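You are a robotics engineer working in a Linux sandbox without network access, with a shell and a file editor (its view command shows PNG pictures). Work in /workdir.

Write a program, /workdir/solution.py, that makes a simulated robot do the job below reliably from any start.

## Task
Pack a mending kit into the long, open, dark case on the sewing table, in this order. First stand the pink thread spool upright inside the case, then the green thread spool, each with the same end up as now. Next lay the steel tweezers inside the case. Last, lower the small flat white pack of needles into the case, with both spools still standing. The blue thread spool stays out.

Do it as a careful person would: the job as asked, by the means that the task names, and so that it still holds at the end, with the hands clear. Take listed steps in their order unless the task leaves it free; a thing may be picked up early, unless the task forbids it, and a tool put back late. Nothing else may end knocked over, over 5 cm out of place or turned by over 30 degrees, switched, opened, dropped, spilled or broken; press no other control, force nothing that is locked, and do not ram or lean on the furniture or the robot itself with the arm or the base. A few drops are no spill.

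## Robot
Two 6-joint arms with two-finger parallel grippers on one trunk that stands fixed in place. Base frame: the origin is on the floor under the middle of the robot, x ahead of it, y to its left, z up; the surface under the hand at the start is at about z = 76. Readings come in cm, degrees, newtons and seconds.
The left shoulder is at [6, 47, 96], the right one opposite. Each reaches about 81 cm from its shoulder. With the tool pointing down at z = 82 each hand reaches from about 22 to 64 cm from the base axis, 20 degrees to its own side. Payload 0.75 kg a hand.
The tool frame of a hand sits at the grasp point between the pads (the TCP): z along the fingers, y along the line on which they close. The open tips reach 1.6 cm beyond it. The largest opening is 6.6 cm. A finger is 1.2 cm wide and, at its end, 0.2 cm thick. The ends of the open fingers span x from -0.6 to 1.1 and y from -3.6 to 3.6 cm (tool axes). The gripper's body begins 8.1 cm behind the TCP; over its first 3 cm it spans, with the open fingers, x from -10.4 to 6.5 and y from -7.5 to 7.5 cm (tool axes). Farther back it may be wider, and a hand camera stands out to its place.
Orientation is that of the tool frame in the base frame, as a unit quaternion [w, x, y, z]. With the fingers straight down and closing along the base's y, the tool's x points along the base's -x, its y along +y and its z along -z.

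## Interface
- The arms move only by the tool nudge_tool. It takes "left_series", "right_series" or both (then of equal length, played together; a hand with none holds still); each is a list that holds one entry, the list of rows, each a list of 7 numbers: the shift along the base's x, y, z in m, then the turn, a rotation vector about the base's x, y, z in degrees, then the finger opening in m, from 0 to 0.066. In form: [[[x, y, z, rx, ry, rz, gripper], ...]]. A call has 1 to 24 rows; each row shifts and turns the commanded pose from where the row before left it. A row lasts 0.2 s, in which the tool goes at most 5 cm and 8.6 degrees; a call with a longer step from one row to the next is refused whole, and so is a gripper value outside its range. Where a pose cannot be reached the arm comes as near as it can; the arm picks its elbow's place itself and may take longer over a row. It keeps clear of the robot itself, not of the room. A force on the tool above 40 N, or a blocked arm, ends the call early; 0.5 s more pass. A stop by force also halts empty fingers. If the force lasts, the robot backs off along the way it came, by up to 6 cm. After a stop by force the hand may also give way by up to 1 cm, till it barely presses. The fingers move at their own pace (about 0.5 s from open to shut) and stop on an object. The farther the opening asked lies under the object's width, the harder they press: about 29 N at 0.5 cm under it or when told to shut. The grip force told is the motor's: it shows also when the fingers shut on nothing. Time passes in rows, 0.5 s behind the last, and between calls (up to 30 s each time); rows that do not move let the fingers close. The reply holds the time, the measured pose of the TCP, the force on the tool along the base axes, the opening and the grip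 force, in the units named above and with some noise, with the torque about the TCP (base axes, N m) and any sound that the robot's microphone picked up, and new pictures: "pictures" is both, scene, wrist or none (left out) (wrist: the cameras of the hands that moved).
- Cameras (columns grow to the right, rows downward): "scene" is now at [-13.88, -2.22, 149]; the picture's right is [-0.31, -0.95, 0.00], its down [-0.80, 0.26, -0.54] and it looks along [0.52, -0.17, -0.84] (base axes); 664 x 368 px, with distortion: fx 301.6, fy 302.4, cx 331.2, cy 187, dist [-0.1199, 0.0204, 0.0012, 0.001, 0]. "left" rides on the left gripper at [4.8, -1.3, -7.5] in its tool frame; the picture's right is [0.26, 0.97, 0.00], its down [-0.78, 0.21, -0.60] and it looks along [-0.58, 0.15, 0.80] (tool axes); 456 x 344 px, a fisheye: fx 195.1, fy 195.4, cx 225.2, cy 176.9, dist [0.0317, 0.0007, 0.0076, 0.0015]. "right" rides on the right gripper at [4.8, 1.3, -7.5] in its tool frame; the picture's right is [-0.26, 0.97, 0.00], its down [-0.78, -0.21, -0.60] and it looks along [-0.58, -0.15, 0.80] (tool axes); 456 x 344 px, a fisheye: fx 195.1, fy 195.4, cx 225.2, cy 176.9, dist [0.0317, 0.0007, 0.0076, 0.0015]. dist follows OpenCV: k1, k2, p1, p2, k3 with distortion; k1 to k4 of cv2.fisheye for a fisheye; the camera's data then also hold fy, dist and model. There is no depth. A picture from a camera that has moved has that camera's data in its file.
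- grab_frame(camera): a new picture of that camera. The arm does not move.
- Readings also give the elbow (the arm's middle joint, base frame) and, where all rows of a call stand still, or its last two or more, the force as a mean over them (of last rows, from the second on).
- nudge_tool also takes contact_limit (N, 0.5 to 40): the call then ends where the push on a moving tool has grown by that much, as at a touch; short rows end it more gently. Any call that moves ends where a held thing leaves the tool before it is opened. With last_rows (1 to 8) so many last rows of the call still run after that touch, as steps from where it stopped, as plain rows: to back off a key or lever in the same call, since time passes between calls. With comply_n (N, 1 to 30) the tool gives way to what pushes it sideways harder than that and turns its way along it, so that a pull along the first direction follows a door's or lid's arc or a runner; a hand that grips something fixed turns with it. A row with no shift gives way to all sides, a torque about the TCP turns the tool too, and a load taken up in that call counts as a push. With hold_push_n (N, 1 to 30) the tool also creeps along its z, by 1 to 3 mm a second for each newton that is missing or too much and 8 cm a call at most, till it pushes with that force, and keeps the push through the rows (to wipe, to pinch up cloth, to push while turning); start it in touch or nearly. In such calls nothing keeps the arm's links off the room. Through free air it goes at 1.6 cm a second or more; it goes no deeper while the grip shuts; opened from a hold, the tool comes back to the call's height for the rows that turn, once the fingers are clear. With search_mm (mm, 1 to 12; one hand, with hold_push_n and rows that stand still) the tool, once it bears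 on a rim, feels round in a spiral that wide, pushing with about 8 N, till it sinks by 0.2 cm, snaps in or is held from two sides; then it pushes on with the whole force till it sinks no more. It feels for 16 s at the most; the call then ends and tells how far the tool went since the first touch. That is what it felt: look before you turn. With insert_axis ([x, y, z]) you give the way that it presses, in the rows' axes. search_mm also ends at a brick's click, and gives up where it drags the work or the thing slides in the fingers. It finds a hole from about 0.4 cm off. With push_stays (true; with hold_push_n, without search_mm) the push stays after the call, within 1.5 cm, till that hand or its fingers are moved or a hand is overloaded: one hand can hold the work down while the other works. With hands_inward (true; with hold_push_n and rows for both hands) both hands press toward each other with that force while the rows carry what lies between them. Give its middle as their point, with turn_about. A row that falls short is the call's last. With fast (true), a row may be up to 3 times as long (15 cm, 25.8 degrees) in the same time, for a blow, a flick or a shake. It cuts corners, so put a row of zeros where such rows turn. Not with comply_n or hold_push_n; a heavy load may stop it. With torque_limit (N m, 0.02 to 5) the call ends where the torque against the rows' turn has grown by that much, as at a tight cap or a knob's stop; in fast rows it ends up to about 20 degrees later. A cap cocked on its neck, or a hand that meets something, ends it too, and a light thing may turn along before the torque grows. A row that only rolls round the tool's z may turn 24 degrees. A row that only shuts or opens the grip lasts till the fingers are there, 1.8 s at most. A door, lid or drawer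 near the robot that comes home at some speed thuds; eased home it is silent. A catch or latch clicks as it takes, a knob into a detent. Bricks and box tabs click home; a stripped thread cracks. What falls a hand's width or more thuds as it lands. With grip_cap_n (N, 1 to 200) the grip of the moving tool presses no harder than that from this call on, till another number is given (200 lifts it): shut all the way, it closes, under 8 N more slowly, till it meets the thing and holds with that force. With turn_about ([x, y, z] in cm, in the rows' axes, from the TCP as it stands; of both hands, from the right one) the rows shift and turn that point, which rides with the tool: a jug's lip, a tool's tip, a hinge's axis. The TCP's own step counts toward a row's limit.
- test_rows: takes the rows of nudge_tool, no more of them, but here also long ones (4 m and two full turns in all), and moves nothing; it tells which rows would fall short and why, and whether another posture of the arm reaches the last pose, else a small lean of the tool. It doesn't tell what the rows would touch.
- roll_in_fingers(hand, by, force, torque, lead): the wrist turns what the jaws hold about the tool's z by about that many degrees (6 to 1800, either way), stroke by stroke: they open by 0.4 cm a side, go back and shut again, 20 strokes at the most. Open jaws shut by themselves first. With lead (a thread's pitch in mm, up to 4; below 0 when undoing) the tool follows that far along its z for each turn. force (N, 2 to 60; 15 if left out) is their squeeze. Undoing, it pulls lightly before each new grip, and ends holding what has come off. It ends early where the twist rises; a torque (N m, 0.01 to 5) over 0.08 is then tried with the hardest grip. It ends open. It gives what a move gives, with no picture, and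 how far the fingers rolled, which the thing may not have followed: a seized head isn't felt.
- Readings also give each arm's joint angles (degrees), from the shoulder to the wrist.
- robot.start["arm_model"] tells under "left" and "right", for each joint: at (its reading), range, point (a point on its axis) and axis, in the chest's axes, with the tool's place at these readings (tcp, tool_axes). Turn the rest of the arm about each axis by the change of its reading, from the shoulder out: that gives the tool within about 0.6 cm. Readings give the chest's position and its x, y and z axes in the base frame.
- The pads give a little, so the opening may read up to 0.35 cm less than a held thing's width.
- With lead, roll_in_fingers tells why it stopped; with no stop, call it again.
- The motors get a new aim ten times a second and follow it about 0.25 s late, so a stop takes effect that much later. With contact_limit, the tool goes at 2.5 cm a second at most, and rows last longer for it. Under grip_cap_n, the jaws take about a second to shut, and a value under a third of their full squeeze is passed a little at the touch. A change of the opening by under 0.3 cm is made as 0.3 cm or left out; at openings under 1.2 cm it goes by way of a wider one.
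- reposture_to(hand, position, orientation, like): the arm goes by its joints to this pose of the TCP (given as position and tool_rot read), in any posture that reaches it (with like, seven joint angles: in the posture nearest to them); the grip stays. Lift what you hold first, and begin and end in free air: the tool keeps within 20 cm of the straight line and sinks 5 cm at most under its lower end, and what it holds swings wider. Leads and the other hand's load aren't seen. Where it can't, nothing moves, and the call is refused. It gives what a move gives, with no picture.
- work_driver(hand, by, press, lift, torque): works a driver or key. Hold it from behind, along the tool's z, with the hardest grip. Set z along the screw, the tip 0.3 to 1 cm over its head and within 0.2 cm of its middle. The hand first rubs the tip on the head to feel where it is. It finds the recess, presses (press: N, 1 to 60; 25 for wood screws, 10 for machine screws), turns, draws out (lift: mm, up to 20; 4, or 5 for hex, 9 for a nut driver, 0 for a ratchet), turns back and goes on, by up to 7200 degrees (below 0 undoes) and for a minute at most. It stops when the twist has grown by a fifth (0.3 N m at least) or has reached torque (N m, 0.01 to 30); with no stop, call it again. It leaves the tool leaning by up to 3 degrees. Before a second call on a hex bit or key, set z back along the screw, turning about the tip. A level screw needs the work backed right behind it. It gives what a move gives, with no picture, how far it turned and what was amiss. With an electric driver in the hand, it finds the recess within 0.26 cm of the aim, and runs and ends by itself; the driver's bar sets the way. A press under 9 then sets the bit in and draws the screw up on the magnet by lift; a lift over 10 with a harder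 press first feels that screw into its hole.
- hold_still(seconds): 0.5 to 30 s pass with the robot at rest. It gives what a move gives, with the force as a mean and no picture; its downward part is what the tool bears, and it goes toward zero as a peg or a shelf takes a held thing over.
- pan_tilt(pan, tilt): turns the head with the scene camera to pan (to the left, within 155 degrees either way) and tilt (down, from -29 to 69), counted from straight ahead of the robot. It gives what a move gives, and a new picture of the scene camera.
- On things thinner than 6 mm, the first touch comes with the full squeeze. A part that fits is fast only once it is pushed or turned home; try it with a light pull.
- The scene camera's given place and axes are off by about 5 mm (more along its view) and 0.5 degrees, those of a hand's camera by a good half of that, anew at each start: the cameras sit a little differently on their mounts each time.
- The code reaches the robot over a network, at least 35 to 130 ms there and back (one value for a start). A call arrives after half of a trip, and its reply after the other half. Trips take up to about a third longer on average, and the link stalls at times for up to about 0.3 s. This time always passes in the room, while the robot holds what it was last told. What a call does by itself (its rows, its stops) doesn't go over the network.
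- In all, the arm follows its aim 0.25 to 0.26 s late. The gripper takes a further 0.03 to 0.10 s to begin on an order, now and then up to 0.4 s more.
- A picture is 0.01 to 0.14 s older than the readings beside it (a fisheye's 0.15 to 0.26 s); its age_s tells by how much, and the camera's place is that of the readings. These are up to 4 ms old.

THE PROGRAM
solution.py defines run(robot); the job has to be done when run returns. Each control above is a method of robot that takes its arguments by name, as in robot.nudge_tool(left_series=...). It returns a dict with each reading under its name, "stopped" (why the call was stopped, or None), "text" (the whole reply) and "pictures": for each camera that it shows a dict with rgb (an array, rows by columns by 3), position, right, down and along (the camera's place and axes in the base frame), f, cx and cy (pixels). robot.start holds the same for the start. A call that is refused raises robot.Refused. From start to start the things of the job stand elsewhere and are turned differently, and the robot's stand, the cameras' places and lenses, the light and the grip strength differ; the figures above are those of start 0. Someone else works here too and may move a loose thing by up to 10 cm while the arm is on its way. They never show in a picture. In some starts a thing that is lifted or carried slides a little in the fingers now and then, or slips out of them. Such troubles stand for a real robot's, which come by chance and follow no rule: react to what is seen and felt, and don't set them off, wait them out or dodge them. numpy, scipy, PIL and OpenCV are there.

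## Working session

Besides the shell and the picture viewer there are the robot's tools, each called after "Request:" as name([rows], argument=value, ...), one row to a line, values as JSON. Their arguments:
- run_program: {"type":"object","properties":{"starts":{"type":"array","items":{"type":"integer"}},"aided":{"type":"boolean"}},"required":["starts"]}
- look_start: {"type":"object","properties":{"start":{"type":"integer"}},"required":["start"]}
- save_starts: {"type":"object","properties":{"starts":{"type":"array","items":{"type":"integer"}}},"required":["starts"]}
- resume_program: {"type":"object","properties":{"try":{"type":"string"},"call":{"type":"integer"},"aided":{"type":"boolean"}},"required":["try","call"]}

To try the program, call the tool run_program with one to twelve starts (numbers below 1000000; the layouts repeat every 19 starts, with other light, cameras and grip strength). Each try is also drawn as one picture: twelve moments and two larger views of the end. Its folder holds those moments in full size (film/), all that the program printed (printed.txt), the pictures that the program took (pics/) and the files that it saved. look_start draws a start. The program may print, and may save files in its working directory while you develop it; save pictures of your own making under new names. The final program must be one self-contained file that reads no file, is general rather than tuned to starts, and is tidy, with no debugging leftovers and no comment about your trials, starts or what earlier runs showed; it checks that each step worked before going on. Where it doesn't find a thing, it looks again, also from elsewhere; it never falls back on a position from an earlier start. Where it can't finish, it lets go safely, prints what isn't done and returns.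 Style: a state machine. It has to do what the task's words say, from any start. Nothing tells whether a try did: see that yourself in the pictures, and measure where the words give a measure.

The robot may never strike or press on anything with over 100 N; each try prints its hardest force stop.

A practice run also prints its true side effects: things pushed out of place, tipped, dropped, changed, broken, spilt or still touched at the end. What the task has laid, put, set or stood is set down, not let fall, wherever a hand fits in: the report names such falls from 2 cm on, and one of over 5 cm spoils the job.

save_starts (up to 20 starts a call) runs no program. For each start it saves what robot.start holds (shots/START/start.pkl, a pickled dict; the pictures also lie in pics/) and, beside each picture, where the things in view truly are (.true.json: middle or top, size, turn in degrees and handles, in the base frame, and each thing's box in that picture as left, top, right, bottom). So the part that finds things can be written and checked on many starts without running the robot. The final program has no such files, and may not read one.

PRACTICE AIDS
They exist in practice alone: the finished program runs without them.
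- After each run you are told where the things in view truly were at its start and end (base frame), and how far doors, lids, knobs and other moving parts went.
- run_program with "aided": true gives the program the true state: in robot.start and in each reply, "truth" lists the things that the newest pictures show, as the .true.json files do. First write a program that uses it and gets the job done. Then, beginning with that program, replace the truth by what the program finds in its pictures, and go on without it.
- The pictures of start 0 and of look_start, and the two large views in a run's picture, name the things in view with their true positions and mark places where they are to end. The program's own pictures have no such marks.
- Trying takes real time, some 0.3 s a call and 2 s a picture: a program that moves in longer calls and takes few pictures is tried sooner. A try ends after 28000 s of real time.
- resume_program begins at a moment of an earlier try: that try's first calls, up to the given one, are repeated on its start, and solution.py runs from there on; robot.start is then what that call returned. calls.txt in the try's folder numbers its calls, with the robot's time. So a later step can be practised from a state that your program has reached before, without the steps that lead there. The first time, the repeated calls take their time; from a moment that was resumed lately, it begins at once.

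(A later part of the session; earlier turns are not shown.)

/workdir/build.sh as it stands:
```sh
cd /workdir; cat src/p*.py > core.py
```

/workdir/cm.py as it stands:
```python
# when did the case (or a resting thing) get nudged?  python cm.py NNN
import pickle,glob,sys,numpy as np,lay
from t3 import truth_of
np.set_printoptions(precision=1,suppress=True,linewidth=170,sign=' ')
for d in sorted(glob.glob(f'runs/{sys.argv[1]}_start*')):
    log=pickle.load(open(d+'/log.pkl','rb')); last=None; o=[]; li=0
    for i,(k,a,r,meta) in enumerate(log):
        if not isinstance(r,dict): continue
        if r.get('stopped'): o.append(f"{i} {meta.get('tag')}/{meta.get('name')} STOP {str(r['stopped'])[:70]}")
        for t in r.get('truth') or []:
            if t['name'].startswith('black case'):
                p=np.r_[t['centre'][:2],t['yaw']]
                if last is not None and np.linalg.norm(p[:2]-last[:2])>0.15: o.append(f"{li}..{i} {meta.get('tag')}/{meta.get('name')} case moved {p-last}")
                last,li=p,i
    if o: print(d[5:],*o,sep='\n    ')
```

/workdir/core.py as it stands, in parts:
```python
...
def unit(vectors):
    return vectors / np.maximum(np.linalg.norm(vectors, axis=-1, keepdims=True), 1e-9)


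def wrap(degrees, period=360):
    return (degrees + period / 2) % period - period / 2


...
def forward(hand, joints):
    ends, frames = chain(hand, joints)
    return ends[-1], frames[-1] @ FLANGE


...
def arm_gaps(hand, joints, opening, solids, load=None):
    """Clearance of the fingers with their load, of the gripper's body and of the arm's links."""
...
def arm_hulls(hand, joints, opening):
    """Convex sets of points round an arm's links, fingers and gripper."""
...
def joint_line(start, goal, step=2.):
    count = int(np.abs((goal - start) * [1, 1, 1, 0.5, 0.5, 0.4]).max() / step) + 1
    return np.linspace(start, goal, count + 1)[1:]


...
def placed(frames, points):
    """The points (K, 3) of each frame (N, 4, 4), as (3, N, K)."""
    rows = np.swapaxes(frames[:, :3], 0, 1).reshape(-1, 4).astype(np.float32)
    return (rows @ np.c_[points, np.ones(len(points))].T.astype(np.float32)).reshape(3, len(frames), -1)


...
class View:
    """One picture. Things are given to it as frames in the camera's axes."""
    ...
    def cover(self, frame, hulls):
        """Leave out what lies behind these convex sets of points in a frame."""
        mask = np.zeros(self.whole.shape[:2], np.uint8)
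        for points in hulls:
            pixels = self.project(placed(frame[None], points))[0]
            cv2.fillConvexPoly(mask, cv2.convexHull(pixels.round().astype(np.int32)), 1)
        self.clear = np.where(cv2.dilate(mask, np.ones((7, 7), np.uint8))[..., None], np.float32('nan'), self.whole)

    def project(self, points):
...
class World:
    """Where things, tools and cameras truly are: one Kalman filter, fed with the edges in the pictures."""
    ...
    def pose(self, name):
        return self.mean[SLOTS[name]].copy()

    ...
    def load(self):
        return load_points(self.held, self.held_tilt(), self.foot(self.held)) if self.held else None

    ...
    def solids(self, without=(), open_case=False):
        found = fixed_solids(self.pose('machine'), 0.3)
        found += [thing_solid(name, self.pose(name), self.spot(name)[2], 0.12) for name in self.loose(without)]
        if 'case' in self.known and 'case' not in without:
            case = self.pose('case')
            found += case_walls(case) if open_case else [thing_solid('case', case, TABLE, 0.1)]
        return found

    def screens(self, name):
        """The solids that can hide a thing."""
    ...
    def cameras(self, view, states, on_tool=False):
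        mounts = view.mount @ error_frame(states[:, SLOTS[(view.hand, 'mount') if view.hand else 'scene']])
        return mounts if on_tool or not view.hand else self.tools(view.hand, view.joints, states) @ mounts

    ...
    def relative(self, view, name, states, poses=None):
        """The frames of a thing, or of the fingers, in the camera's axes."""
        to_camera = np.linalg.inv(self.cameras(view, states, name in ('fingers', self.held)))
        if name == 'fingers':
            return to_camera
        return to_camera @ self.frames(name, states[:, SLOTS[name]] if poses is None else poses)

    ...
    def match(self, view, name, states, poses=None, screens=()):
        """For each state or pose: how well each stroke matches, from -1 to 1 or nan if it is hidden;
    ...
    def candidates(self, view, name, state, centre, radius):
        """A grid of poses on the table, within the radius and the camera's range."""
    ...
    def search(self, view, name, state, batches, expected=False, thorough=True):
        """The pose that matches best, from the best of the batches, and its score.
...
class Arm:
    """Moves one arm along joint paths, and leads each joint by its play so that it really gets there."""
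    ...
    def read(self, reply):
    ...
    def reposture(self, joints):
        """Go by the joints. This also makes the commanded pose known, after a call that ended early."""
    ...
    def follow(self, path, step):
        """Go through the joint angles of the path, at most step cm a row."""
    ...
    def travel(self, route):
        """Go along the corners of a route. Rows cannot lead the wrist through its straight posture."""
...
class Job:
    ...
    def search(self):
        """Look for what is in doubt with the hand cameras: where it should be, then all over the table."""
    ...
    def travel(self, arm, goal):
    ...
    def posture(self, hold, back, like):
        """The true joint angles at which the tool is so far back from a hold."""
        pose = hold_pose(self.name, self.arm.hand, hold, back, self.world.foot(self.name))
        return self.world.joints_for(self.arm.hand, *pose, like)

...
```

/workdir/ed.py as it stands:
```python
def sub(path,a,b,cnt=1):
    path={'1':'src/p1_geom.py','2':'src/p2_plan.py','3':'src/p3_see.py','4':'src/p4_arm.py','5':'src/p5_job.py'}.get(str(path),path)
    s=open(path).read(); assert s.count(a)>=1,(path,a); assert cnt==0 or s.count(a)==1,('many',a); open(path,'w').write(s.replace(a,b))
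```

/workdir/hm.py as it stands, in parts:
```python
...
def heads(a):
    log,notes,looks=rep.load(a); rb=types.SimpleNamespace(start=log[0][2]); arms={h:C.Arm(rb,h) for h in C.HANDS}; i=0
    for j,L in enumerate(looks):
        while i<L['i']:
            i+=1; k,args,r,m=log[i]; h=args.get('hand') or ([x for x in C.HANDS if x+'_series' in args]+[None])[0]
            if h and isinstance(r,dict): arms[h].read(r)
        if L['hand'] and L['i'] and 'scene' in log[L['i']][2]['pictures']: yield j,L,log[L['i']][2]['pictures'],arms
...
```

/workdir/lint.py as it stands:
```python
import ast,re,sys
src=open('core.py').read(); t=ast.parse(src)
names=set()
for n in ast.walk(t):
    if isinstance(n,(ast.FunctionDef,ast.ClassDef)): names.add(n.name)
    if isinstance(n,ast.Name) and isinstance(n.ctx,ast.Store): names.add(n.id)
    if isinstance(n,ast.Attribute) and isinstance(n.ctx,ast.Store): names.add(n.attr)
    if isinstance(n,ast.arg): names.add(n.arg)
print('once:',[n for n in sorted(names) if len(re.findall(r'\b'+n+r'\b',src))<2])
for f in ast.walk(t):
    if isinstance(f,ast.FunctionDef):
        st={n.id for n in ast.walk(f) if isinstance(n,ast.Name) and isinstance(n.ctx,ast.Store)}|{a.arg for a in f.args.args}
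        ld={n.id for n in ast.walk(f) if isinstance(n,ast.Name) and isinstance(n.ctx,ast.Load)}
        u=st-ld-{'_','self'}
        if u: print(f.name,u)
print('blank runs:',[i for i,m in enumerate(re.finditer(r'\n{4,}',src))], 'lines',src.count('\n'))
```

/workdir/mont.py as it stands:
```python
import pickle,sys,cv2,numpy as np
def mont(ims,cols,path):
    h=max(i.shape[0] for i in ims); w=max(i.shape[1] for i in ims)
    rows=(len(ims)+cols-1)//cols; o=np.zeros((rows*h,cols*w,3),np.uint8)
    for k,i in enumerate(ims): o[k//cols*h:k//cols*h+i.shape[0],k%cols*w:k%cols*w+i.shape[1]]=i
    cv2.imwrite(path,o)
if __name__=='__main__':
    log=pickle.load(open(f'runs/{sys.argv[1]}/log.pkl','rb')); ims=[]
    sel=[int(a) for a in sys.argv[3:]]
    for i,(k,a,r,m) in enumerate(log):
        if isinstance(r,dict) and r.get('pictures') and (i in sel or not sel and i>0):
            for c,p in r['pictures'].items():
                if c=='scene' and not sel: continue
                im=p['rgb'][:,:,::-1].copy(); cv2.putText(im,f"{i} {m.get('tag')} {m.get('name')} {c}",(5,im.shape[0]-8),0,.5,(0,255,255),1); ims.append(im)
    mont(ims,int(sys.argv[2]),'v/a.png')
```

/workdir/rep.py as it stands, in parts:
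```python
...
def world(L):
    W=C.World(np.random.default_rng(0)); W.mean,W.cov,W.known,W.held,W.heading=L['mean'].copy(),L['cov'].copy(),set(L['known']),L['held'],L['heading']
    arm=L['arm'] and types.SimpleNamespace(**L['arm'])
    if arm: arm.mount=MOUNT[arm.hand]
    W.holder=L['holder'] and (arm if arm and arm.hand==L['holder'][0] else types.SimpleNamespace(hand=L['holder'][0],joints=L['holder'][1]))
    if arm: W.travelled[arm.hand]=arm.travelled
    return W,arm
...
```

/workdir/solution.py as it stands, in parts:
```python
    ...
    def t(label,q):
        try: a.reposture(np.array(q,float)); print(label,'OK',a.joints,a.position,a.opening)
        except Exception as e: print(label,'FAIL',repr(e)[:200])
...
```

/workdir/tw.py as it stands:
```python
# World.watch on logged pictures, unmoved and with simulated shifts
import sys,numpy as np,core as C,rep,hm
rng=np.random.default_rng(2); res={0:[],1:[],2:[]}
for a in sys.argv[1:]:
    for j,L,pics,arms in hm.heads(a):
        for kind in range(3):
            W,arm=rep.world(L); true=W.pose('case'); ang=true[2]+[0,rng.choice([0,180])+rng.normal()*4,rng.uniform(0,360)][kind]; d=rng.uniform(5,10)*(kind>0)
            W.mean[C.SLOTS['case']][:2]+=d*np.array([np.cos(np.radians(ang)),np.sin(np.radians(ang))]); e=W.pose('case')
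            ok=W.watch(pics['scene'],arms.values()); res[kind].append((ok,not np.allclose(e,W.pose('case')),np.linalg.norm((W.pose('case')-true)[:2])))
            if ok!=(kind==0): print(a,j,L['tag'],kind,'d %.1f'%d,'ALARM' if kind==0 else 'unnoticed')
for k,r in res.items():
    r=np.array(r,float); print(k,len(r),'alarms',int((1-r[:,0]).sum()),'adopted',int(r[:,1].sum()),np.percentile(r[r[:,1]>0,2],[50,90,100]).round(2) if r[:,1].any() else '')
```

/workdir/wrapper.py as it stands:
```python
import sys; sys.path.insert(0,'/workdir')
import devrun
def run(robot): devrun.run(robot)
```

```bash
cd /workdir && cat > rp.py <<'E'
import pickle,numpy as np,core as C,rep
from scipy.spatial.transform import Rotation as R
np.set_printoptions(precision=1,suppress=True,linewidth=190,sign=' ')
notes,looks=pickle.load(open('runs/034_start211/looks.pkl','rb'))
W,arm=rep.world(looks[-1]); S=W.solids()
q=[6.8,-8.9,39.7,-78.7,-27.1,65]
far=[3.9,-4.4,17.4,-16.4,46.6,-30.7]
T=[('11 ok(noload)',[12,12,4,-31,39,28],[10,21,33,-65,-41,53]),('21 FAIL',[7,4,35,-79,-35,65],[-1.6,25.9,-16.9,52.3,114.9,-127]),
('24 FAIL',q,[4.3,23.7,-6.5,47.2,98.3,-127.2]),('25 FAIL',q,[70.6,-31,8.7,3.1,111.6,-2.5]),('32 FAIL',q,far),
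('hop ok',q,[6.8,-8.8,39.9,-78.7,14.3,65.4]),('roll ok',[6.7,-8.8,39.9,-78.5,39.6,65.1],[6.8,-8.8,40,-40.6,40.3,65.1]),
('back FAIL',[6.8,-8.8,40,-40.6,40.3,65.1],q),('far ok',[6.8,-8.8,40,-40.6,40.3,65.1],far),('far2 ok',far,[3.9,-4.4,17.4,-16.4,46.6,66]),
('back FAIL',[3.9,-4.4,17.4,-16.4,46.6,66],q),('far3 ok',[3.9,-4.4,17.4,-16.4,46.6,66],[3.9,-4.4,17.4,-60,46.6,66]),('back FAIL',[3.9,-4.4,17.4,-60,46.6,66],q)]
for n,a,b in T:
    J=np.linspace(np.array(a,float),np.array(b,float),41); P,A=C.forward('left',J)
    d=C.unit(P[-1]-P[0]); t=np.clip((P-P[0])@d,0,np.linalg.norm(P[-1]-P[0])); dev=np.linalg.norm(P-P[0]-t[:,None]*d,axis=1).max()
    sink=min(P[0,2],P[-1,2])-P[:,2].min()
    sl=R.from_rotvec(np.linspace(0,1,41)[:,None]*R.from_matrix(A[-1]@A[0].T).as_rotvec()).as_matrix()@A[0]
    od=np.degrees(R.from_matrix(A@np.swapaxes(sl,1,2)).magnitude()).max()
    up=A[0].T@C.UP; tilt=np.degrees(np.arccos(np.clip((A@up)[:,2],-1,1)))
    g=C.arm_gaps('left',J,2.5,S,W.load()) 
    print(f'{n:14s} len {np.linalg.norm(P[-1]-P[0]):5.1f} dev {dev:5.1f} sink {sink:4.1f} slerpdev {od:5.1f} tilt max {tilt.max():5.1f} end {tilt[-1]:5.1f} gaps',g.min(0),'z-axis pitch',np.degrees(np.arccos(-A[[0,20,40],2,2])),'maxjoint',np.abs(J[-1]-J[0]).max())
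E
python rp.py
```

```text
Traceback (most recent call last):
  File "/workdir/rp.py", line 5, in <module>
    W,arm=rep.world(looks[-1]); S=W.solids()
          ~~~~~~~~~^^^^^^^^^^^
  File "/workdir/rep.py", line 12, in world
    if arm: arm.mount=MOUNT[arm.hand]
                      ~~~~~^^^^^^^^^^
KeyError: 'left'
```

```bash
cd /workdir && cat rep.py hm.py; sed -i "s|notes,looks=pickle.load(open('runs/034_start211/looks.pkl','rb'))|log,notes,looks=rep.load('034_start211')|" rp.py; python rp.py
```

```text
# report of a run: python rep.py RUN [from [to]]
import os,sys,pickle,types,numpy as np,core as C,lay,cv2
from t3 import truth_of,overlay
np.set_printoptions(precision=1,suppress=True,linewidth=170,sign=' ')
MOUNT={}
def load(a):
    log=pickle.load(open(f'runs/{a}/log.pkl','rb')); MOUNT.update({h:C.Arm(types.SimpleNamespace(start=log[0][2]),h).mount for h in C.HANDS})
    return log,*pickle.load(open(f'runs/{a}/looks{os.environ.get("L","")}.pkl','rb'))
def world(L):
    W=C.World(np.random.default_rng(0)); W.mean,W.cov,W.known,W.held,W.heading=L['mean'].copy(),L['cov'].copy(),set(L['known']),L['held'],L['heading']
    arm=L['arm'] and types.SimpleNamespace(**L['arm'])
    if arm: arm.mount=MOUNT[arm.hand]
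    W.holder=L['holder'] and (arm if arm and arm.hand==L['holder'][0] else types.SimpleNamespace(hand=L['holder'][0],joints=L['holder'][1]))
    if arm: W.travelled[arm.hand]=arm.travelled
    return W,arm
def report(a,lo=0,hi=9999):
    log,notes,looks=load(a); last=lay.layout(int(a.split('start')[1])); k=0
    for j,L in enumerate(looks+[None]):
        for n in notes[k:L['n'] if L else None]:
            if lo<=int(n.split()[0])<=hi: print(n)
        if not L: break
        k=L['n']; W,arm=world(L); rep=log[L['i']][2]; T={}
        if 'truth' in rep:
            if W.held: last[W.held][:2]=W.carried()[:2]
            T=truth_of(rep,last)
        o=f"{L['i']:3d} #{j} {L['tag'][:4]} {(L['hand'] or 's')[0]}"
        for n in ('case','green','blue','pink','pack','tweezers'):
            if n not in L['sc']: continue
            err=W.pose(n)[:2]-last[n][:2]-W.pose('case')[:2]+last['case'][:2] if n in last and T else np.zeros(2)
            if n not in L['wanted'] and n!=W.held and (n in L['seen'] and np.linalg.norm(err)<.6 or n not in L['seen'] and int(L['sc'][n].split('%')[0])<70): continue
            o+=f' |{n[:3]} {L["sc"][n]}'+' X'*(n not in L['seen'])
            if n==W.held:
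                o+=' HELD%s'%W.pose(n)
                if n in T:
                    f=W.tools(arm.hand,arm.joints,W.mean[None])[0]@W.frames(n,W.pose(n)[None])[0]; c=f@[0,0,C.SIZE[n][2]/2,1]
                    o+=' d%s t%.0f/%d'%(c[:3]-T[n]['centre'],np.degrees(np.arccos(f[2,2])),T[n].get('tilt',0))
            elif n in L['seen'] and n in T:
                d=W.pose(n)-last[n]; o+=' (%.1f %.1f'%tuple(d[:2])+(' %.0f)'%C.wrap(d[2],360 if n=='tweezers' else 180) if n not in C.SPOOLS else ')')
            if n in T and T[n].get('tilt') and n!=W.held: o+=' TILT%d'%T[n]['tilt']
        if lo<=L['i']<=hi: print(o,*L['ev'])
def picture(a,j,z=1.):
    log,notes,looks=load(a); L=looks[j]; W,arm=world(L); pic=log[L['i']][2]['pictures'][L['hand'] or 'scene']; m=W.mean.copy(); v=W.prepare(pic,arm); W.mean=m
    return cv2.resize(overlay(W,v,pic,L['seen'],f"{a} #{j} {L['tag']} {L['name']}"),None,fx=z,fy=z,interpolation=cv2.INTER_CUBIC)
if __name__=='__main__':
    if sys.argv[1]=='show':
        from mont import mont
        mont([picture(a.split(':')[0],int(j),1.3) for a in sys.argv[3:] for j in a.split(':')[1].split(',')],int(sys.argv[2]),'v/a.png')
    else: report(sys.argv[1],*map(int,sys.argv[2:]))
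# head pictures with the arm masks
import sys,types,numpy as np,cv2,core as C,rep
from mont import mont
def heads(a):
    log,notes,looks=rep.load(a); rb=types.SimpleNamespace(start=log[0][2]); arms={h:C.Arm(rb,h) for h in C.HANDS}; i=0
    for j,L in enumerate(looks):
        while i<L['i']:
            i+=1; k,args,r,m=log[i]; h=args.get('hand') or ([x for x in C.HANDS if x+'_series' in args]+[None])[0]
            if h and isinstance(r,dict): arms[h].read(r)
        if L['hand'] and L['i'] and 'scene' in log[L['i']][2]['pictures']: yield j,L,log[L['i']][2]['pictures'],arms
if __name__=='__main__':
    ims=[]
    for a in sys.argv[1:]:
        a,js=a.split(':'); js=list(map(int,js.split(',')))
        for j,L,pics,arms in heads(a):
            if j not in js: continue
            W,arm=rep.world(L); v=C.View(pics['scene'])
            v.cover(np.linalg.inv(W.cameras(v,W.mean[None])[0]),[p for x in arms.values() for p in C.arm_hulls(x.hand,x.joints+W.offsets(x.hand),x.opening)])
            im=pics['scene']['rgb'][:,:,::-1].copy(); m=np.isnan(v.clear[...,0]); im[m]=im[m]*[1,1,.6]+[0,0,70]
            ims.append(cv2.resize(im[20:240,130:600],None,fx=1.4,fy=1.4))
    mont(ims,2,'v/a.png')
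11 ok(noload)  len  21.5 dev   4.8 sink  0.0 slerpdev  11.6 tilt max  34.3 end  34.3 gaps [ 1.7  4.   4. ] z-axis pitch [ 42.9  55.7  63.4] maxjoint 80.0
21 FAIL        len  10.2 dev  19.4 sink  5.3 slerpdev  77.0 tilt max  58.0 end  15.8 gaps [ 4.  4.  4.] z-axis pitch [ 64.5  28.   61.2] maxjoint 192.0
24 FAIL        len   6.0 dev  15.8 sink  7.0 slerpdev  67.3 tilt max  59.0 end  16.0 gaps [ 4.  4.  4.] z-axis pitch [ 67.7  32.6  53.2] maxjoint 192.2
25 FAIL        len  39.1 dev   7.6 sink  0.0 slerpdev  39.6 tilt max  66.9 end  66.9 gaps [ 4.  4.  4.] z-axis pitch [ 67.7  54.2   3. ] maxjoint 138.7
32 FAIL        len  15.2 dev   5.6 sink  0.0 slerpdev  23.5 tilt max  55.2 end  55.2 gaps [ 4.  4.  4.] z-axis pitch [ 67.7  61.7  33.5] maxjoint 95.7
hop ok         len  14.2 dev   1.3 sink  0.0 slerpdev   0.0 tilt max  21.8 end  21.8 gaps [ 4.  4.  4.] z-axis pitch [ 67.7  60.5  57.2] maxjoint 41.400000000000006
roll ok        len   8.4 dev   0.7 sink  0.0 slerpdev   0.1 tilt max  32.0 end  32.0 gaps [ 4.  4.  4.] z-axis pitch [ 59.5  47.5  35.4] maxjoint 37.9
back FAIL      len  21.2 dev   4.9 sink  0.0 slerpdev   5.8 tilt max  32.9 end  32.9 gaps [ 4.  4.  4.] z-axis pitch [ 35.4  55.8  67.7] maxjoint 67.4
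far ok         len  11.6 dev   0.3 sink  0.0 slerpdev   2.8 tilt max  28.6 end  28.6 gaps [ 4.  4.  4.] z-axis pitch [ 35.4  33.6  33.5] maxjoint 95.8
far2 ok        len   0.0 dev   0.0 sink  0.0 slerpdev   0.0 tilt max  48.7 end  48.7 gaps [ 4.  4.  4.] z-axis pitch [ 33.5  33.5  33.5] maxjoint 96.7
back FAIL      len  15.2 dev   5.6 sink  0.0 slerpdev  12.3 tilt max  43.5 end  43.4 gaps [ 4.  4.  4.] z-axis pitch [ 33.5  61.7  67.7] maxjoint 73.7
far3 ok        len  10.8 dev   1.0 sink  0.0 slerpdev   0.0 tilt max  42.4 end  42.4 gaps [ 4.  4.  4.] z-axis pitch [ 33.5  44.7  59.4] maxjoint 43.6
back FAIL      len  24.5 dev   4.4 sink  0.0 slerpdev   4.4 tilt max  13.5 end  13.5 gaps [ 4.  4.  4.] z-axis pitch [ 59.4  65.   67.7] maxjoint 73.7
```

```bash
cd /workdir && cat > solution.py <<'E'
import sys; sys.path.insert(0,'/workdir')
import numpy as np, core as C
np.set_printoptions(precision=1,suppress=True,linewidth=170,sign=' ')
def run(robot):
    a=C.Arm.__new__(C.Arm); a.robot,a.hand=robot,'left'; a.signs=np.array([-1,1,1,-1,1,-1]); a.grip=0
    a.position,a.travelled=np.array(robot.start['left_position'],float),0.; a.read(robot.start)
    a.aim,a.side,a.offset=None,np.zeros(6),np.zeros(6)
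    def dev(q):
        P,A=C.forward('left',np.linspace(a.joints,q,41)); d=C.unit(P[-1]-P[0]); t=np.clip((P-P[0])@d,0,np.linalg.norm(P[-1]-P[0]))
        return 'dev %.1f sink %.1f'%(np.linalg.norm(P-P[0]-t[:,None]*d,axis=1).max(),min(P[0,2],P[-1,2])-P[:,2].min())
    def t(label,q):
        q=np.array(q,float); s=dev(q); q0=a.joints
        try: a.reposture(q); print(label,s,q0,'OK',a.joints,a.opening)
        except Exception as e: print(label,s,q0,'FAIL',q)
    def rows(label,q):
        q0=a.joints
        try: a.follow(C.joint_line(a.joints,np.array(q,float)),3.5); print(label,q0,'rows ->',a.joints,'want',q)
        except Exception as e: print(label,'rows FAIL',e,a.joints)
    rows('away',[-15,-15,20,-79,-27,65])
    t('hop',[-15,-15,20,-79,15,65])
    rows('bend',[-15,-15,20,-60,60,65])
    t('bigroll',[-15,-15,20,60,60,65])
    t('bigwaist',[-50,-15,10,0,70,0])
    rows('b',[-15,-15,20,-60,15,65])
    t('multi',[-17,-17,22,-70,-15,70])
    rows('b',[-15,-15,20,-60,-15,65] if a.joints[4]<0 else [-15,-15,20,-60,15,65])
    for roll,tw in ((-60,65),(0,0),(70,-120),(-120,30)):
        s=np.sign(a.joints[4])
        rows('pre',[-15,-15,15,roll,15*s,tw])
        t('hop',[-15,-15,15,roll,-15*s,tw])
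        s=np.sign(a.joints[4])
        rows('cross',[-15,-15,15,roll,-15*s,tw])
        t('fix',a.joints)
E
```

```text
(no output)
```

Request:
resume_program(try="034_start211", call=22)

```text
start 211: the program ran to its end; ended at 129 s after 25 calls; force stops 0; side effects: thread spool tipped; thread spool is still touched; picture: runs/036_start211/film.png
truly, at the start (base frame, cm): thread spool middle [53.7, 74.7, 78.1], turned 48.0 degrees; eyelet case top [73.3, 60.5, 76.4], turned -32.0 degrees; thread spool middle [68.4, 33.7, 78.1], turned -97.0 degrees; tweezers middle [44.5, 56.9, 76.4], turned -29.0 degrees; black case of eyelet boxes middle [73.3, 60.5, 80.3], turned -32.0 degrees; sealed pack of machine needles middle [59.6, 47.9, 76.4], turned -105.0 degrees; pre-tension nut middle [16.8, 98.1, 98.0], turned to 135.0 degrees (shut 0.0, open 270.0); winder latch middle [35.0, 89.9, 100.3], turned to 0.0 degrees (shut 0.0, open 48.0); winder spindle middle [33.6, 93.7, 99.6], turned to 0.0 degrees (shut 0.0, open 360.0); stitch length dial middle [29.8, 84.6, 89.2], turned to 90.0 degrees (shut 0.0, open 180.0); take-up lever middle [16.8, 102.1, 96.9], turned to 0.0 degrees (shut 0.0, open 45.0); seam key middle [41.1, 87.0, 102.5], slid to -0.0 (shut 0.0, open 0.3); reverse lever middle [35.6, 77.7, 89.2], turned to -0.0 degrees (shut 0.0, open 22.0); tension nut middle [17.3, 98.7, 87.7], turned to 135.0 degrees (shut 0.0, open 270.0); foot pressure screw middle [20.2, 106.8, 101.9], turned to 135.0 degrees (shut 0.0, open 270.0); tack key middle [43.8, 84.3, 102.5], slid to -0.0 (shut 0.0, open 0.3)
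truly, at the end (base frame, cm): thread spool middle [54.2, 38.5, 124.5], turned 28.0 degrees; eyelet case top [73.3, 60.5, 76.4], turned -32.0 degrees; thread spool middle [68.4, 33.7, 78.1], turned -97.0 degrees; tweezers middle [44.5, 56.9, 76.4], turned -29.0 degrees; black case of eyelet boxes middle [73.3, 60.5, 80.3], turned -32.0 degrees; sealed pack of machine needles middle [59.6, 47.9, 76.4], turned -105.0 degrees
truly, parts that move: pre-tension nut turns from 0 (shut) to 270 (open) degrees: 135 at the start, 135 to 135 on the way, 135 at the end; winder latch turns from 0 (shut) to 48 (open) degrees: 0 at the start, 0 to 0 on the way, 0 at the end; winder spindle turns from 0 (shut) to 360 (open) degrees: 0 at the start, 0 to 0 on the way, 0 at the end; stitch length dial turns from 0 (shut) to 180 (open) degrees: 90 at the start, 90 to 90 on the way, 90 at the end; take-up lever turns from 0 (shut) to 45 (open) degrees: 0 at the start, 0 to 0 on the way, 0 at the end; seam key slides from 0 (shut) to 3 (open) mm: -0 at the start, -0 to -0 on the way, -0 at the end; reverse lever turns from 0 (shut) to 22 (open) degrees: -0 at the start, -0 to -0 on the way, -0 at the end; tension nut turns from 0 (shut) to 270 (open) degrees: 135 at the start, 135 to 135 on the way, 135 at the end
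2  60.1  65. ] 2.51
bigwaist dev 4.3 sink 0.9 [-15.1 -13.8  19.8  59.2  60.1  65. ] OK [-49.9 -15.4   9.5   0.7  70.2  -0.1] 2.51
b [-49.9 -15.4   9.5   0.7  70.2  -0.1] rows -> [-14.6 -15.3  20.9 -61.1  15.2  66.7] want [-15, -15, 20, -60, 15, 65]
multi dev 0.7 sink 0.0 [-14.6 -15.3  20.9 -61.1  15.2  66.7] OK [-17.1 -16.1  21.4 -69.  -14.9  68.9] 2.51
b [-17.1 -16.1  21.4 -69.  -14.9  68.9] rows -> [-15.  -15.   20.6 -60.3 -15.2  64.9] want [-15, -15, 20, -60, -15, 65]
pre [-15.  -15.   20.6 -60.3 -15.2  64.9] rows -> [-14.8 -14.9  15.3 -59.5 -15.1  64.6] want [-15, -15, 15, -60, np.float64(-15.0), 65]
hop dev 0.7 sink 0.0 [-14.8 -14.9  15.3 -59.5 -15.1  64.6] OK [-15.3 -14.9  15.1 -58.9  14.4  64. ] 2.51
cross [-15.3 -14.9  15.1 -58.9  14.4  64. ] rows -> [-14.8 -15.2  14.9 -59.7 -14.4  64.6] want [-15, -15, 15, -60, np.float64(-15.0), 65]
fix dev 0.0 sink 0.0 [-14.8 -15.2  14.9 -59.7 -14.4  64.6] OK [-14.9 -15.3  14.9 -60.6 -14.7  65.4] 2.51
pre [-14.9 -15.3  14.9 -60.6 -14.7  65.4] rows -> [-14.9 -14.6  14.9   1.2 -14.8  -1.2] want [-15, -15, 15, 0, np.float64(-15.0), 0]
hop dev 0.7 sink 0.0 [-14.9 -14.6  14.9   1.2 -14.8  -1.2] OK [-15.1 -14.6  14.8  -1.6  14.7   1.7] 2.51
cross [-15.1 -14.6  14.8  -1.6  14.7   1.7] rows -> [-15.1 -15.4  14.9   0.4 -14.9  -0.4] want [-15, -15, 15, 0, np.float64(-15.0), 0]
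fix dev 0.0 sink 0.0 [-15.1 -15.4  14.9   0.4 -14.9  -0.4] OK [-15.  -15.4  14.9   1.4 -14.8  -1.4] 2.51
pre [-15.  -15.4  14.9   1.4 -14.8  -1.4] rows -> [ -15.3  -14.7   14.9   69.7  -14.8 -119.7] want [-15, -15, 15, 70, np.float64(-15.0), -120]
hop dev 0.7 sink 0.0 [ -15.3  -14.7   14.9   69.7  -14.8 -119.7] OK [ -14.8  -14.7   14.9   68.9   14.4 -118.7] 2.51
cross [ -14.8  -14.7   14.9   68.9   14.4 -118.7] rows -> [ -15.1  -15.7   15.2   72.3  -14.3 -122.6] want [-15, -15, 15, 70, np.float64(-15.0), -120]
fix dev 0.0 sink 0.0 [ -15.1  -15.7   15.2   72.3  -14.3 -122.6] OK [ -15.   -15.7   15.3   71.1  -14.8 -121.2] 2.51
pre [ -15.   -15.7   15.3   71.1  -14.8 -121.2] rows -> [ -15.   -14.6   15.  -120.3  -15.5   30.1] want [-15, -15, 15, -120, np.float64(-15.0), 30]
hop dev 0.7 sink 0.0 [ -15.   -14.6   15.  -120.3  -15.5   30.1] OK [ -14.9  -14.7   15.1 -120.2   14.8   30.4] 2.51
cross [ -14.9  -14.7   15.1 -120.2   14.8   30.4] rows -> [ -15.1  -15.3   14.9 -120.7  -14.7   30.3] want [-15, -15, 15, -120, np.float64(-15.0), 30]
fix dev 0.0 sink 0.0 [ -15.1  -15.3   14.9 -120.7  -14.7   30.3] OK [ -15.   -15.4   14.8 -120.6  -14.9   30.5] 2.51
```

```bash
cd /workdir && head -6 runs/036_start211/printed.txt; grep -n "travel\|reposture" core.py
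```

```text
away [  6.8  -8.9  39.7 -78.7 -27.1  65. ] rows -> [-15.2 -14.1  20.3 -79.1 -27.1  64.9] want [-15, -15, 20, -79, -27, 65]
hop dev 1.3 sink 0.0 [-15.2 -14.1  20.3 -79.1 -27.1  64.9] OK [-15.1 -14.2  20.2 -77.6  14.5  64. ] 2.51
bend [-15.1 -14.2  20.2 -77.6  14.5  64. ] rows -> [-14.7 -15.8  20.1 -60.9  60.5  65.8] want [-15, -15, 20, -60, 60, 65]
bigroll dev 8.8 sink 8.4 [-14.7 -15.8  20.1 -60.9  60.5  65.8] OK [-15.1 -13.8  19.8  59.2  60.1  65. ] 2.51
bigwaist dev 4.3 sink 0.9 [-15.1 -13.8  19.8  59.2  60.1  65. ] OK [-49.9 -15.4   9.5   0.7  70.2  -0.1] 2.51
b [-49.9 -15.4   9.5   0.7  70.2  -0.1] rows -> [-14.6 -15.3  20.9 -61.1  15.2  66.7] want [-15, -15, 20, -60, 15, 65]
819:# as it travels, and an error in its camera's mount. A thing has x, y and yaw, or in the fingers the x and z of its
843:        self.travelled = dict.fromkeys(HANDS, 0.)
1112:        """Forget an arm's slack by as much as the arm has travelled."""
1113:        slot, keep = SLOTS[arm.hand, 'slack'], np.exp((self.travelled[arm.hand] - arm.travelled - 0.5) / 30)
1114:        self.travelled[arm.hand] = arm.travelled
1325:        self.position, self.travelled = np.array(robot.start[f'{hand}_position'], float), 0.
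1333:        self.travelled += np.linalg.norm(position - self.position)
1348:    def reposture(self, joints):
1355:        self.checked(self.robot.reposture_to(hand=self.hand, position=position.tolist(),
1367:            self.reposture(self.joints)
1390:    def travel(self, route):
1398:                self.reposture(end)
1705:            self.travel(arm, rest)
1707:            arm.reposture(arm.joints)
1708:            arm.travel([arm.joints, np.r_[arm.joints[0], rest[1:5], arm.joints[5]], rest])
1716:    def travel(self, arm, goal):
1723:        arm.travel(np.array(route) - offsets)
1740:        self.travel(self.arm, self.posture(hold, HOVER, self.posture(hold, 0, None)))
1808:                self.travel(arm, goal)
```

```bash
cd /workdir && cat > tw8.py <<'E'
# draw near/far outlines of World.watch on the head picture
import sys,numpy as np,cv2,core as C,rep,hm
from mont import mont
np.set_printoptions(precision=2,suppress=True,linewidth=190,sign=' ')
ims=[]
for a in sys.argv[1:]:
    a,js=a.split(':'); js=list(map(int,js.split(','))); log,notes,looks=rep.load(a)
    for j,L,pics,arms in hm.heads(a):
        if j not in js: continue
        W,_=rep.world(looks[j-1]); self=W
        view,state,expected=C.View(pics['scene']),self.mean.copy(),self.pose('case')
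        view.cover(np.linalg.inv(self.cameras(view,state[None])[0]),[h for x in arms.values() for h in C.arm_hulls(x.hand,x.joints,x.opening)])
        draws=expected+self.rng.normal(size=(400,3))*[.4,.4,2]
        near,ns=self.search(view,'case',state,[draws],True)
        far,score=self.search(view,'case',state,[draws,*self.candidates(view,'case',state,expected,14)])
        c,show,_=self.match(view,'case',state[None],np.array([near,far]),self.screens('case'))
        print(a,j,'near',near,ns,'far',far,score,'votes',np.nansum(2*np.clip(c,0,1)-1,1),'n',(~np.isnan(c)).sum(1),'of',show.sum(1),'bad',(c<.25).sum(1))
        im=pics['scene']['rgb'][:,:,::-1].copy(); m=np.isnan(view.clear[...,0]); im[m]=im[m]*[1,1,.6]+[0,0,70]
        z=4; P=view.project(C.placed(self.relative(view,'case',state[None],np.array([near,far])),C.OUTLINES['case'][:,C.POINT]))
        x0,y0=(P[0].mean(0)-[80,65]).astype(int).clip(0)
        im=cv2.resize(im[y0:y0+130,x0:x0+160],None,fx=z,fy=z,interpolation=cv2.INTER_CUBIC)
        for k,col in enumerate([(0,255,0),(0,255,255)]):
            for p,v,s in zip(P[k],c[k],show[k]):
                if s: cv2.circle(im,tuple(((p-[x0,y0]+.5)*z).astype(int).tolist()),2 if np.isnan(v) else 4,col,-1 if v>.5 else 1)
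        ims.append(im)
mont(ims,2,'v/a.png')
E
python tw8.py 034_start204:9,10,13,18
```

```text
034_start204 9 near [ 55.51  -9.54 100.57] 0.5664543513441507 far [ 55.42  -9.49 100.83] 0.5782312925170068 votes [ 17.  17.] n [ 17  17] of [ 48  48] bad [ 0  0]
034_start204 10 near [ 55.45  -9.61 101.26] 0.414580651458992 far [ 63.06   1.62   6.56] 0.5365888764258144 votes [ 11.    14.52] n [ 11  17] of [ 48  48] bad [ 0  0]
034_start204 13 near [ 55.64  -9.72 100.81] 0.5508590595875789 far [ 63.52   1.45  10.52] 0.6348698094206036 votes [ 16.    19.39] n [ 16  21] of [ 48  48] bad [ 0  0]
034_start204 18 near [ 55.42  -9.42 280.36] 0.4050207832207934 far [ 63.25   1.61   9.  ] 0.5281766917970445 votes [ 11.    14.44] n [ 11  16] of [ 48  48] bad [ 0  0]
```

View /workdir/v/a.png

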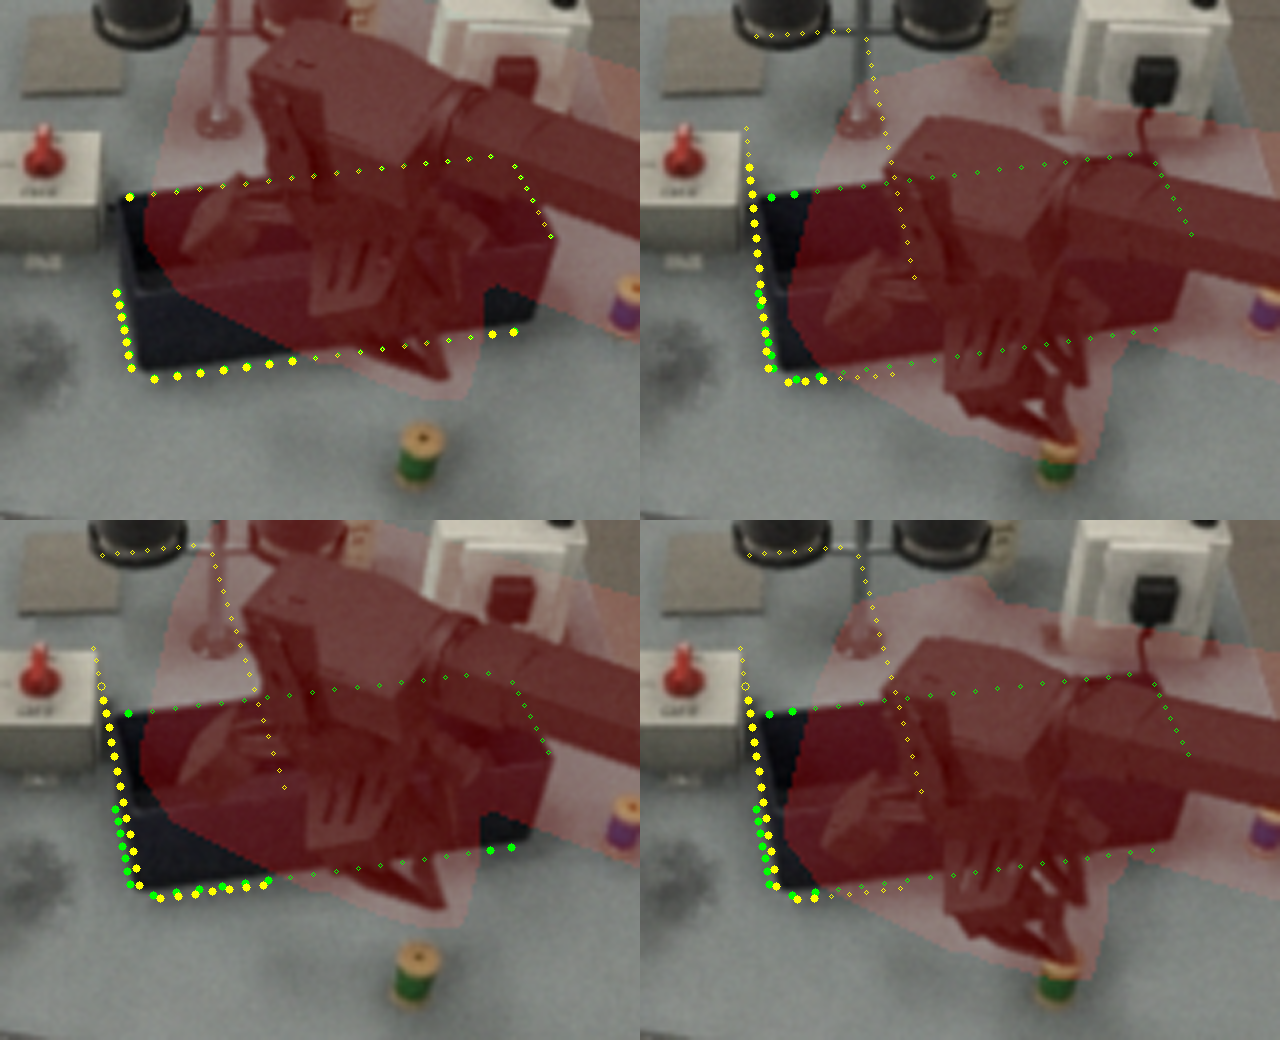

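```bash
cd /workdir && for n in 010 026 027 028 023 030 031 032 025 016 017 014; do python cm.py $n 2>/dev/null | grep -B0 "case moved" | awk -v n=$n '{print n, $0}' | python3 -c "
import sys,re
for l in sys.stdin:
    v=[float(x) for x in re.findall(r'-?\d+\.\d*',l.split('moved')[1])]
    if abs(v[0])+abs(v[1])>2: print(l.strip())
"; done; grep -n "candidates" core.py
```

```text
026     8..9 approach/pink case moved [-0.5  9.5  1. ]
027     8..9 approach/pink case moved [-2.4 -5.7  1. ]
028     41..42 approach/pink case moved [ 0.9  7.8  0. ]
023     8..9 approach/pink case moved [-0.5  9.5  1. ]
1012:    def candidates(self, view, name, state, centre, radius):
1024:    def knob_candidates(self, view, state):
1079:            pose, score = self.search(view, name, state, self.knob_candidates(view, state) if name == 'machine' else
1080:                                      self.candidates(view, name, state, self.pose('machine'), 62))
1091:            far, far_score = self.search(view, name, state, self.candidates(view, name, state, expected, 12))
1248:        far, score = self.search(view, 'case', state, [draws, *self.candidates(view, 'case', state, expected, 14)])Traceback (most recent call last):
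  File "<string>", line 4, in <module>
    v=[float(x) for x in re.findall(r'-?\d+\.\d*',l.split('moved')[1])]
                                                  ~~~~~~~~~~~~~~~~^^^
IndexError: list index out of range
```

```bash
cd /workdir && python - <<'E'
from ed import sub
sub(3,"""        far, score = self.search(view, 'case', state, [draws, *self.candidates(view, 'case', state, expected, 14)])
""","""        pushed = [poses for poses in self.candidates(view, 'case', state, expected, 14)
                  if abs(wrap(poses[0, 2] - expected[2], 180)) < 30]
        far, score = self.search(view, 'case', state, [draws, *pushed])
""")
sub(3,"""        Slid along its length, the case still matches on its long sides. So the strokes vote between its
        place and the best place round about. That it is hidden behind an arm tells nothing.""",
"""        Slid along its length, the case still matches on its long sides. So the strokes vote between its place
        and the best place that a push could have taken it to. That it is hidden behind an arm tells nothing.""")
sub(2,'''def plan_route(hand, start, goal, opening, solids, load, rng):''','''def round_straight_wrist(route):
    """The route, changed so that the wrist passes its straight posture only while the other joints rest."""
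    def bent(joints, like):
        return np.r_[joints[:4], np.copysign(max(abs(joints[4]), LEAST_BEND), like[4]), joints[5]]

    corners = [route[0]]
    for corner in [bent(corner, corner) for corner in route[1:-1]] + [route[-1]]:
        last = corners[-1]
        if last[4] * corner[4] < 0:
            straight = last + (corner - last) * last[4] / (last[4] - corner[4])
            corners += [bent(straight, last), bent(straight, corner)]
        corners.append(corner)
    return corners


def plan_route(hand, start, goal, opening, solids, load, rng):''')
sub(2,"""    for route in routes:
        places, found""","""    for route in map(round_straight_wrist, routes):
        places, found""")
sub(1,"""(np.abs(joints[..., 4]) > 14)""","""(np.abs(joints[..., 4]) > LEAST_BEND)""")
sub(1,"""JOINT_MAX = np.array([150, 66, 80, 165, 121, 168])
""","""JOINT_MAX = np.array([150, 66, 80, 165, 121, 168])
LEAST_BEND = 14     # of the wrist; where it is straight, a pose does not tell how the forearm is rolled
""")
sub(4,'''        """Go along the corners of a route. Rows cannot lead the wrist through its straight posture."""
        path = []
        for start, end in zip(route, route[1:]):
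            if min(start[4], end[4]) < 10 and max(start[4], end[4]) > -10:
                if path:
                    self.follow(np.vstack(path), 3.5)
                path = []
                self.reposture(end)
            else:
                path.append(joint_line(start, end))
''','''        """Go along the corners of a route. The wrist's straight posture is passed by the joints, if they may."""
        path = []
        for start, end in zip(route, route[1:]):
            if start[4] * end[4] < 0:
                if path:
                    self.follow(np.vstack(path), 3.5)
                try:
                    path = []
                    self.reposture(end)
                    continue
                except self.robot.Refused:
                    pass
            path.append(joint_line(start, end))
''')
E
sh build.sh; python lint.py; grep -n "def travel" -A22 src/p4_arm.py; nproc
```

```text
once: []
blank runs: [] lines 1891
86:    def travel(self, route):
87-        """Go along the corners of a route. The wrist's straight posture is passed by the joints, if they may."""
88-        path = []
89-        for start, end in zip(route, route[1:]):
90-            if start[4] * end[4] < 0:
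91-                if path:
92-                    self.follow(np.vstack(path), 3.5)
93-                try:
94-                    path = []
95-                    self.reposture(end)
96-                    continue
97-                except self.robot.Refused:
98-                    pass
99-            path.append(joint_line(start, end))
100-        if path:
101-            self.follow(np.vstack(path), 3.5)
102-
103-    def slide_to(self, joints, step):
104-        """Take the tool in a straight line to where these joint readings have it."""
105-        position, axes = forward(self.hand, joints)
106-        share = np.linspace(0, 1, int(np.linalg.norm(position - self.position) / 1.5) + 2)[1:, None]
107-        between = Rotation.from_rotvec(share * spin_of(axes @ self.axes.T), degrees=True).as_matrix() @ self.axes
108-        self.follow(inverse(self.hand, self.position + share * (position - self.position), between, self.joints), step)
2
```

```bash
cd /workdir && python - <<'E'
from ed import sub
sub(4,'''        """Go along the corners of a route. The wrist's straight posture is passed by the joints, if they may."""''','''        """Go along the corners of a route. Rows cannot be trusted to lead the wrist through its straight posture."""''')
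sub(4,'''                try:
                    path = []
                    self.reposture(end)
                    continue
                except self.robot.Refused:
                    pass
            path.append(joint_line(start, end))
''','''                path = []
                self.reposture(end)
            else:
                path.append(joint_line(start, end))
''')
E
sh build.sh; python lint.py
cat > solution.py <<'E'
import sys; sys.path.insert(0,'/workdir')
import numpy as np, core as C
np.set_printoptions(precision=0,suppress=True,linewidth=170,sign=' ')
def run(robot):
    a=C.Arm.__new__(C.Arm); a.robot,a.hand=robot,'left'; a.signs=np.array([-1,1,1,-1,1,-1]); a.grip=0
    a.position,a.travelled=np.array(robot.start['left_position'],float),0.; a.read(robot.start)
    a.aim,a.side,a.offset=None,np.zeros(6),np.zeros(6); rng=np.random.default_rng(1); n=ok=0; worst=0
    a.travel([a.joints,np.array([-15,-15,20,-79,-27,65.])])
    while n<40:
        g=rng.uniform([-40,-30,-25,-130,16,-160],[0,15,45,130,100,160]); g[4]*=-np.sign(a.joints[4]); g[4]=max(g[4],-60)
        r=C.round_straight_wrist([a.joints,g]); J=np.vstack([C.joint_line(x,y) for x,y in zip(r,r[1:])]); P,_=C.forward('left',J)
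        if P[:,2].min()<97 or P[:,0].min()<30 or P[:,1].max()>58: continue
        n+=1
        try: a.travel(r); ok+=1; worst=max(worst,np.abs(a.joints-g).max())
        except Exception as e: print('FAIL',repr(e)[:80],r[1],r[2],a.joints)
    print(ok,'of',n,'worst',worst,a.opening)
E
```

```text
once: []
blank runs: [] lines 1888
```

Request:
resume_program(try="034_start211", call=22)

```text
start 211: the program ran to its end; ended at 400 s after 127 calls; force stops 0; side effects: thread spool tipped; thread spool is still touched; picture: runs/037_start211/film.png
truly, at the start (base frame, cm): thread spool middle [53.7, 74.7, 78.1], turned 48.0 degrees; eyelet case top [73.3, 60.5, 76.4], turned -32.0 degrees; thread spool middle [68.4, 33.7, 78.1], turned -97.0 degrees; tweezers middle [44.5, 56.9, 76.4], turned -29.0 degrees; black case of eyelet boxes middle [73.3, 60.5, 80.3], turned -32.0 degrees; sealed pack of machine needles middle [59.6, 47.9, 76.4], turned -105.0 degrees; pre-tension nut middle [16.8, 98.1, 98.0], turned to 135.0 degrees (shut 0.0, open 270.0); winder latch middle [35.0, 89.9, 100.3], turned to 0.0 degrees (shut 0.0, open 48.0); winder spindle middle [33.6, 93.7, 99.6], turned to 0.0 degrees (shut 0.0, open 360.0); stitch length dial middle [29.8, 84.6, 89.2], turned to 90.0 degrees (shut 0.0, open 180.0); take-up lever middle [16.8, 102.1, 96.9], turned to 0.0 degrees (shut 0.0, open 45.0); seam key middle [41.1, 87.0, 102.5], slid to -0.0 (shut 0.0, open 0.3); reverse lever middle [35.6, 77.7, 89.2], turned to -0.0 degrees (shut 0.0, open 22.0); tension nut middle [17.3, 98.7, 87.7], turned to 135.0 degrees (shut 0.0, open 270.0); foot pressure screw middle [20.2, 106.8, 101.9], turned to 135.0 degrees (shut 0.0, open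 270.0); tack key middle [43.8, 84.3, 102.5], slid to -0.0 (shut 0.0, open 0.3)
truly, at the end (base frame, cm): thread spool middle [39.2, 20.4, 148.0], turned -50.0 degrees; eyelet case top [73.3, 60.5, 76.4], turned -32.0 degrees; thread spool middle [68.4, 33.7, 78.1], turned -97.0 degrees; tweezers middle [44.5, 56.9, 76.4], turned -29.0 degrees; black case of eyelet boxes middle [73.3, 60.5, 80.3], turned -32.0 degrees; sealed pack of machine needles middle [59.6, 47.9, 76.4], turned -105.0 degrees
truly, parts that move: pre-tension nut turns from 0 (shut) to 270 (open) degrees: 135 at the start, 135 to 135 on the way, 135 at the end; winder latch turns from 0 (shut) to 48 (open) degrees: 0 at the start, 0 to 0 on the way, 0 at the end; winder spindle turns from 0 (shut) to 360 (open) degrees: 0 at the start, 0 to 0 on the way, 0 at the end; stitch length dial turns from 0 (shut) to 180 (open) degrees: 90 at the start, 90 to 90 on the way, 90 at the end; take-up lever turns from 0 (shut) to 45 (open) degrees: 0 at the start, 0 to 0 on the way, 0 at the end; seam key slides from 0 (shut) to 3 (open) mm: -0 at the start, -0 to -0 on the way, -0 at the end; reverse lever turns from 0 (shut) to 22 (open) degrees: -0 at the start, -0 to -0 on the way, -0 at the end; tension nut turns from 0 (shut) to 270 (open) degrees: 135 at the start, 135 to 135 on the way, 135 at the end
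40 of 40 worst 1.9045650206149816 2.51
```

```bash
cd /workdir; cp wrapper.py solution.py; (time python tw.py 034_start204 034_start211 032_start144 032_start145 032_start146 032_start147 > /tmp/twa.txt) 2>&1 | grep real & python tw.py 032_start148 032_start149 032_start150 032_start151 032_start152 030_start154 > /tmp/twb.txt; wait; grep -h ALARM /tmp/tw[ab].txt; tail -n3 /tmp/twa.txt /tmp/twb.txt; cat hook.py; python rep.py show 2 034_start211:6,7
```

```text
real	1m58.773s
==> /tmp/twa.txt <==
0 129 alarms 0 adopted 0 
1 129 alarms 123 adopted 108 [ 0.2  0.3  0.8]
2 129 alarms 127 adopted 108 [ 0.2  0.3  0.8]

==> /tmp/twb.txt <==
0 137 alarms 0 adopted 0 
1 137 alarms 135 adopted 124 [ 0.2  0.4  0.6]
2 137 alarms 135 adopted 124 [ 0.2  0.4  0.6]
def hook(W,sc,ev):
    search,moved,share_in_view=W.search,W.moved,W.share_in_view; shares={}
    def sh(view,name,state):
        shares[name]=share_in_view(view,name,state); return shares[name]
    def se(view,name,*a,**k):
        pose,score=search(view,name,*a,**k)
        if name==W.held: sc[name]='100%% %.2f'%score
        elif name not in W.known: sc[name]='n%.2f'%score
        elif name in sc: sc[name]+='/%.2f'%score
        else: sc[name]='%.0f%% %.2f'%(100*shares.get(name,1),score)
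        return pose,score
    def mo(name,pose,state):
        if name in W.known: ev.append(f'{name} MOVED {pose-W.pose(name)}')
        return moved(name,pose,state)
    W.search,W.moved,W.share_in_view=se,mo,sh
```

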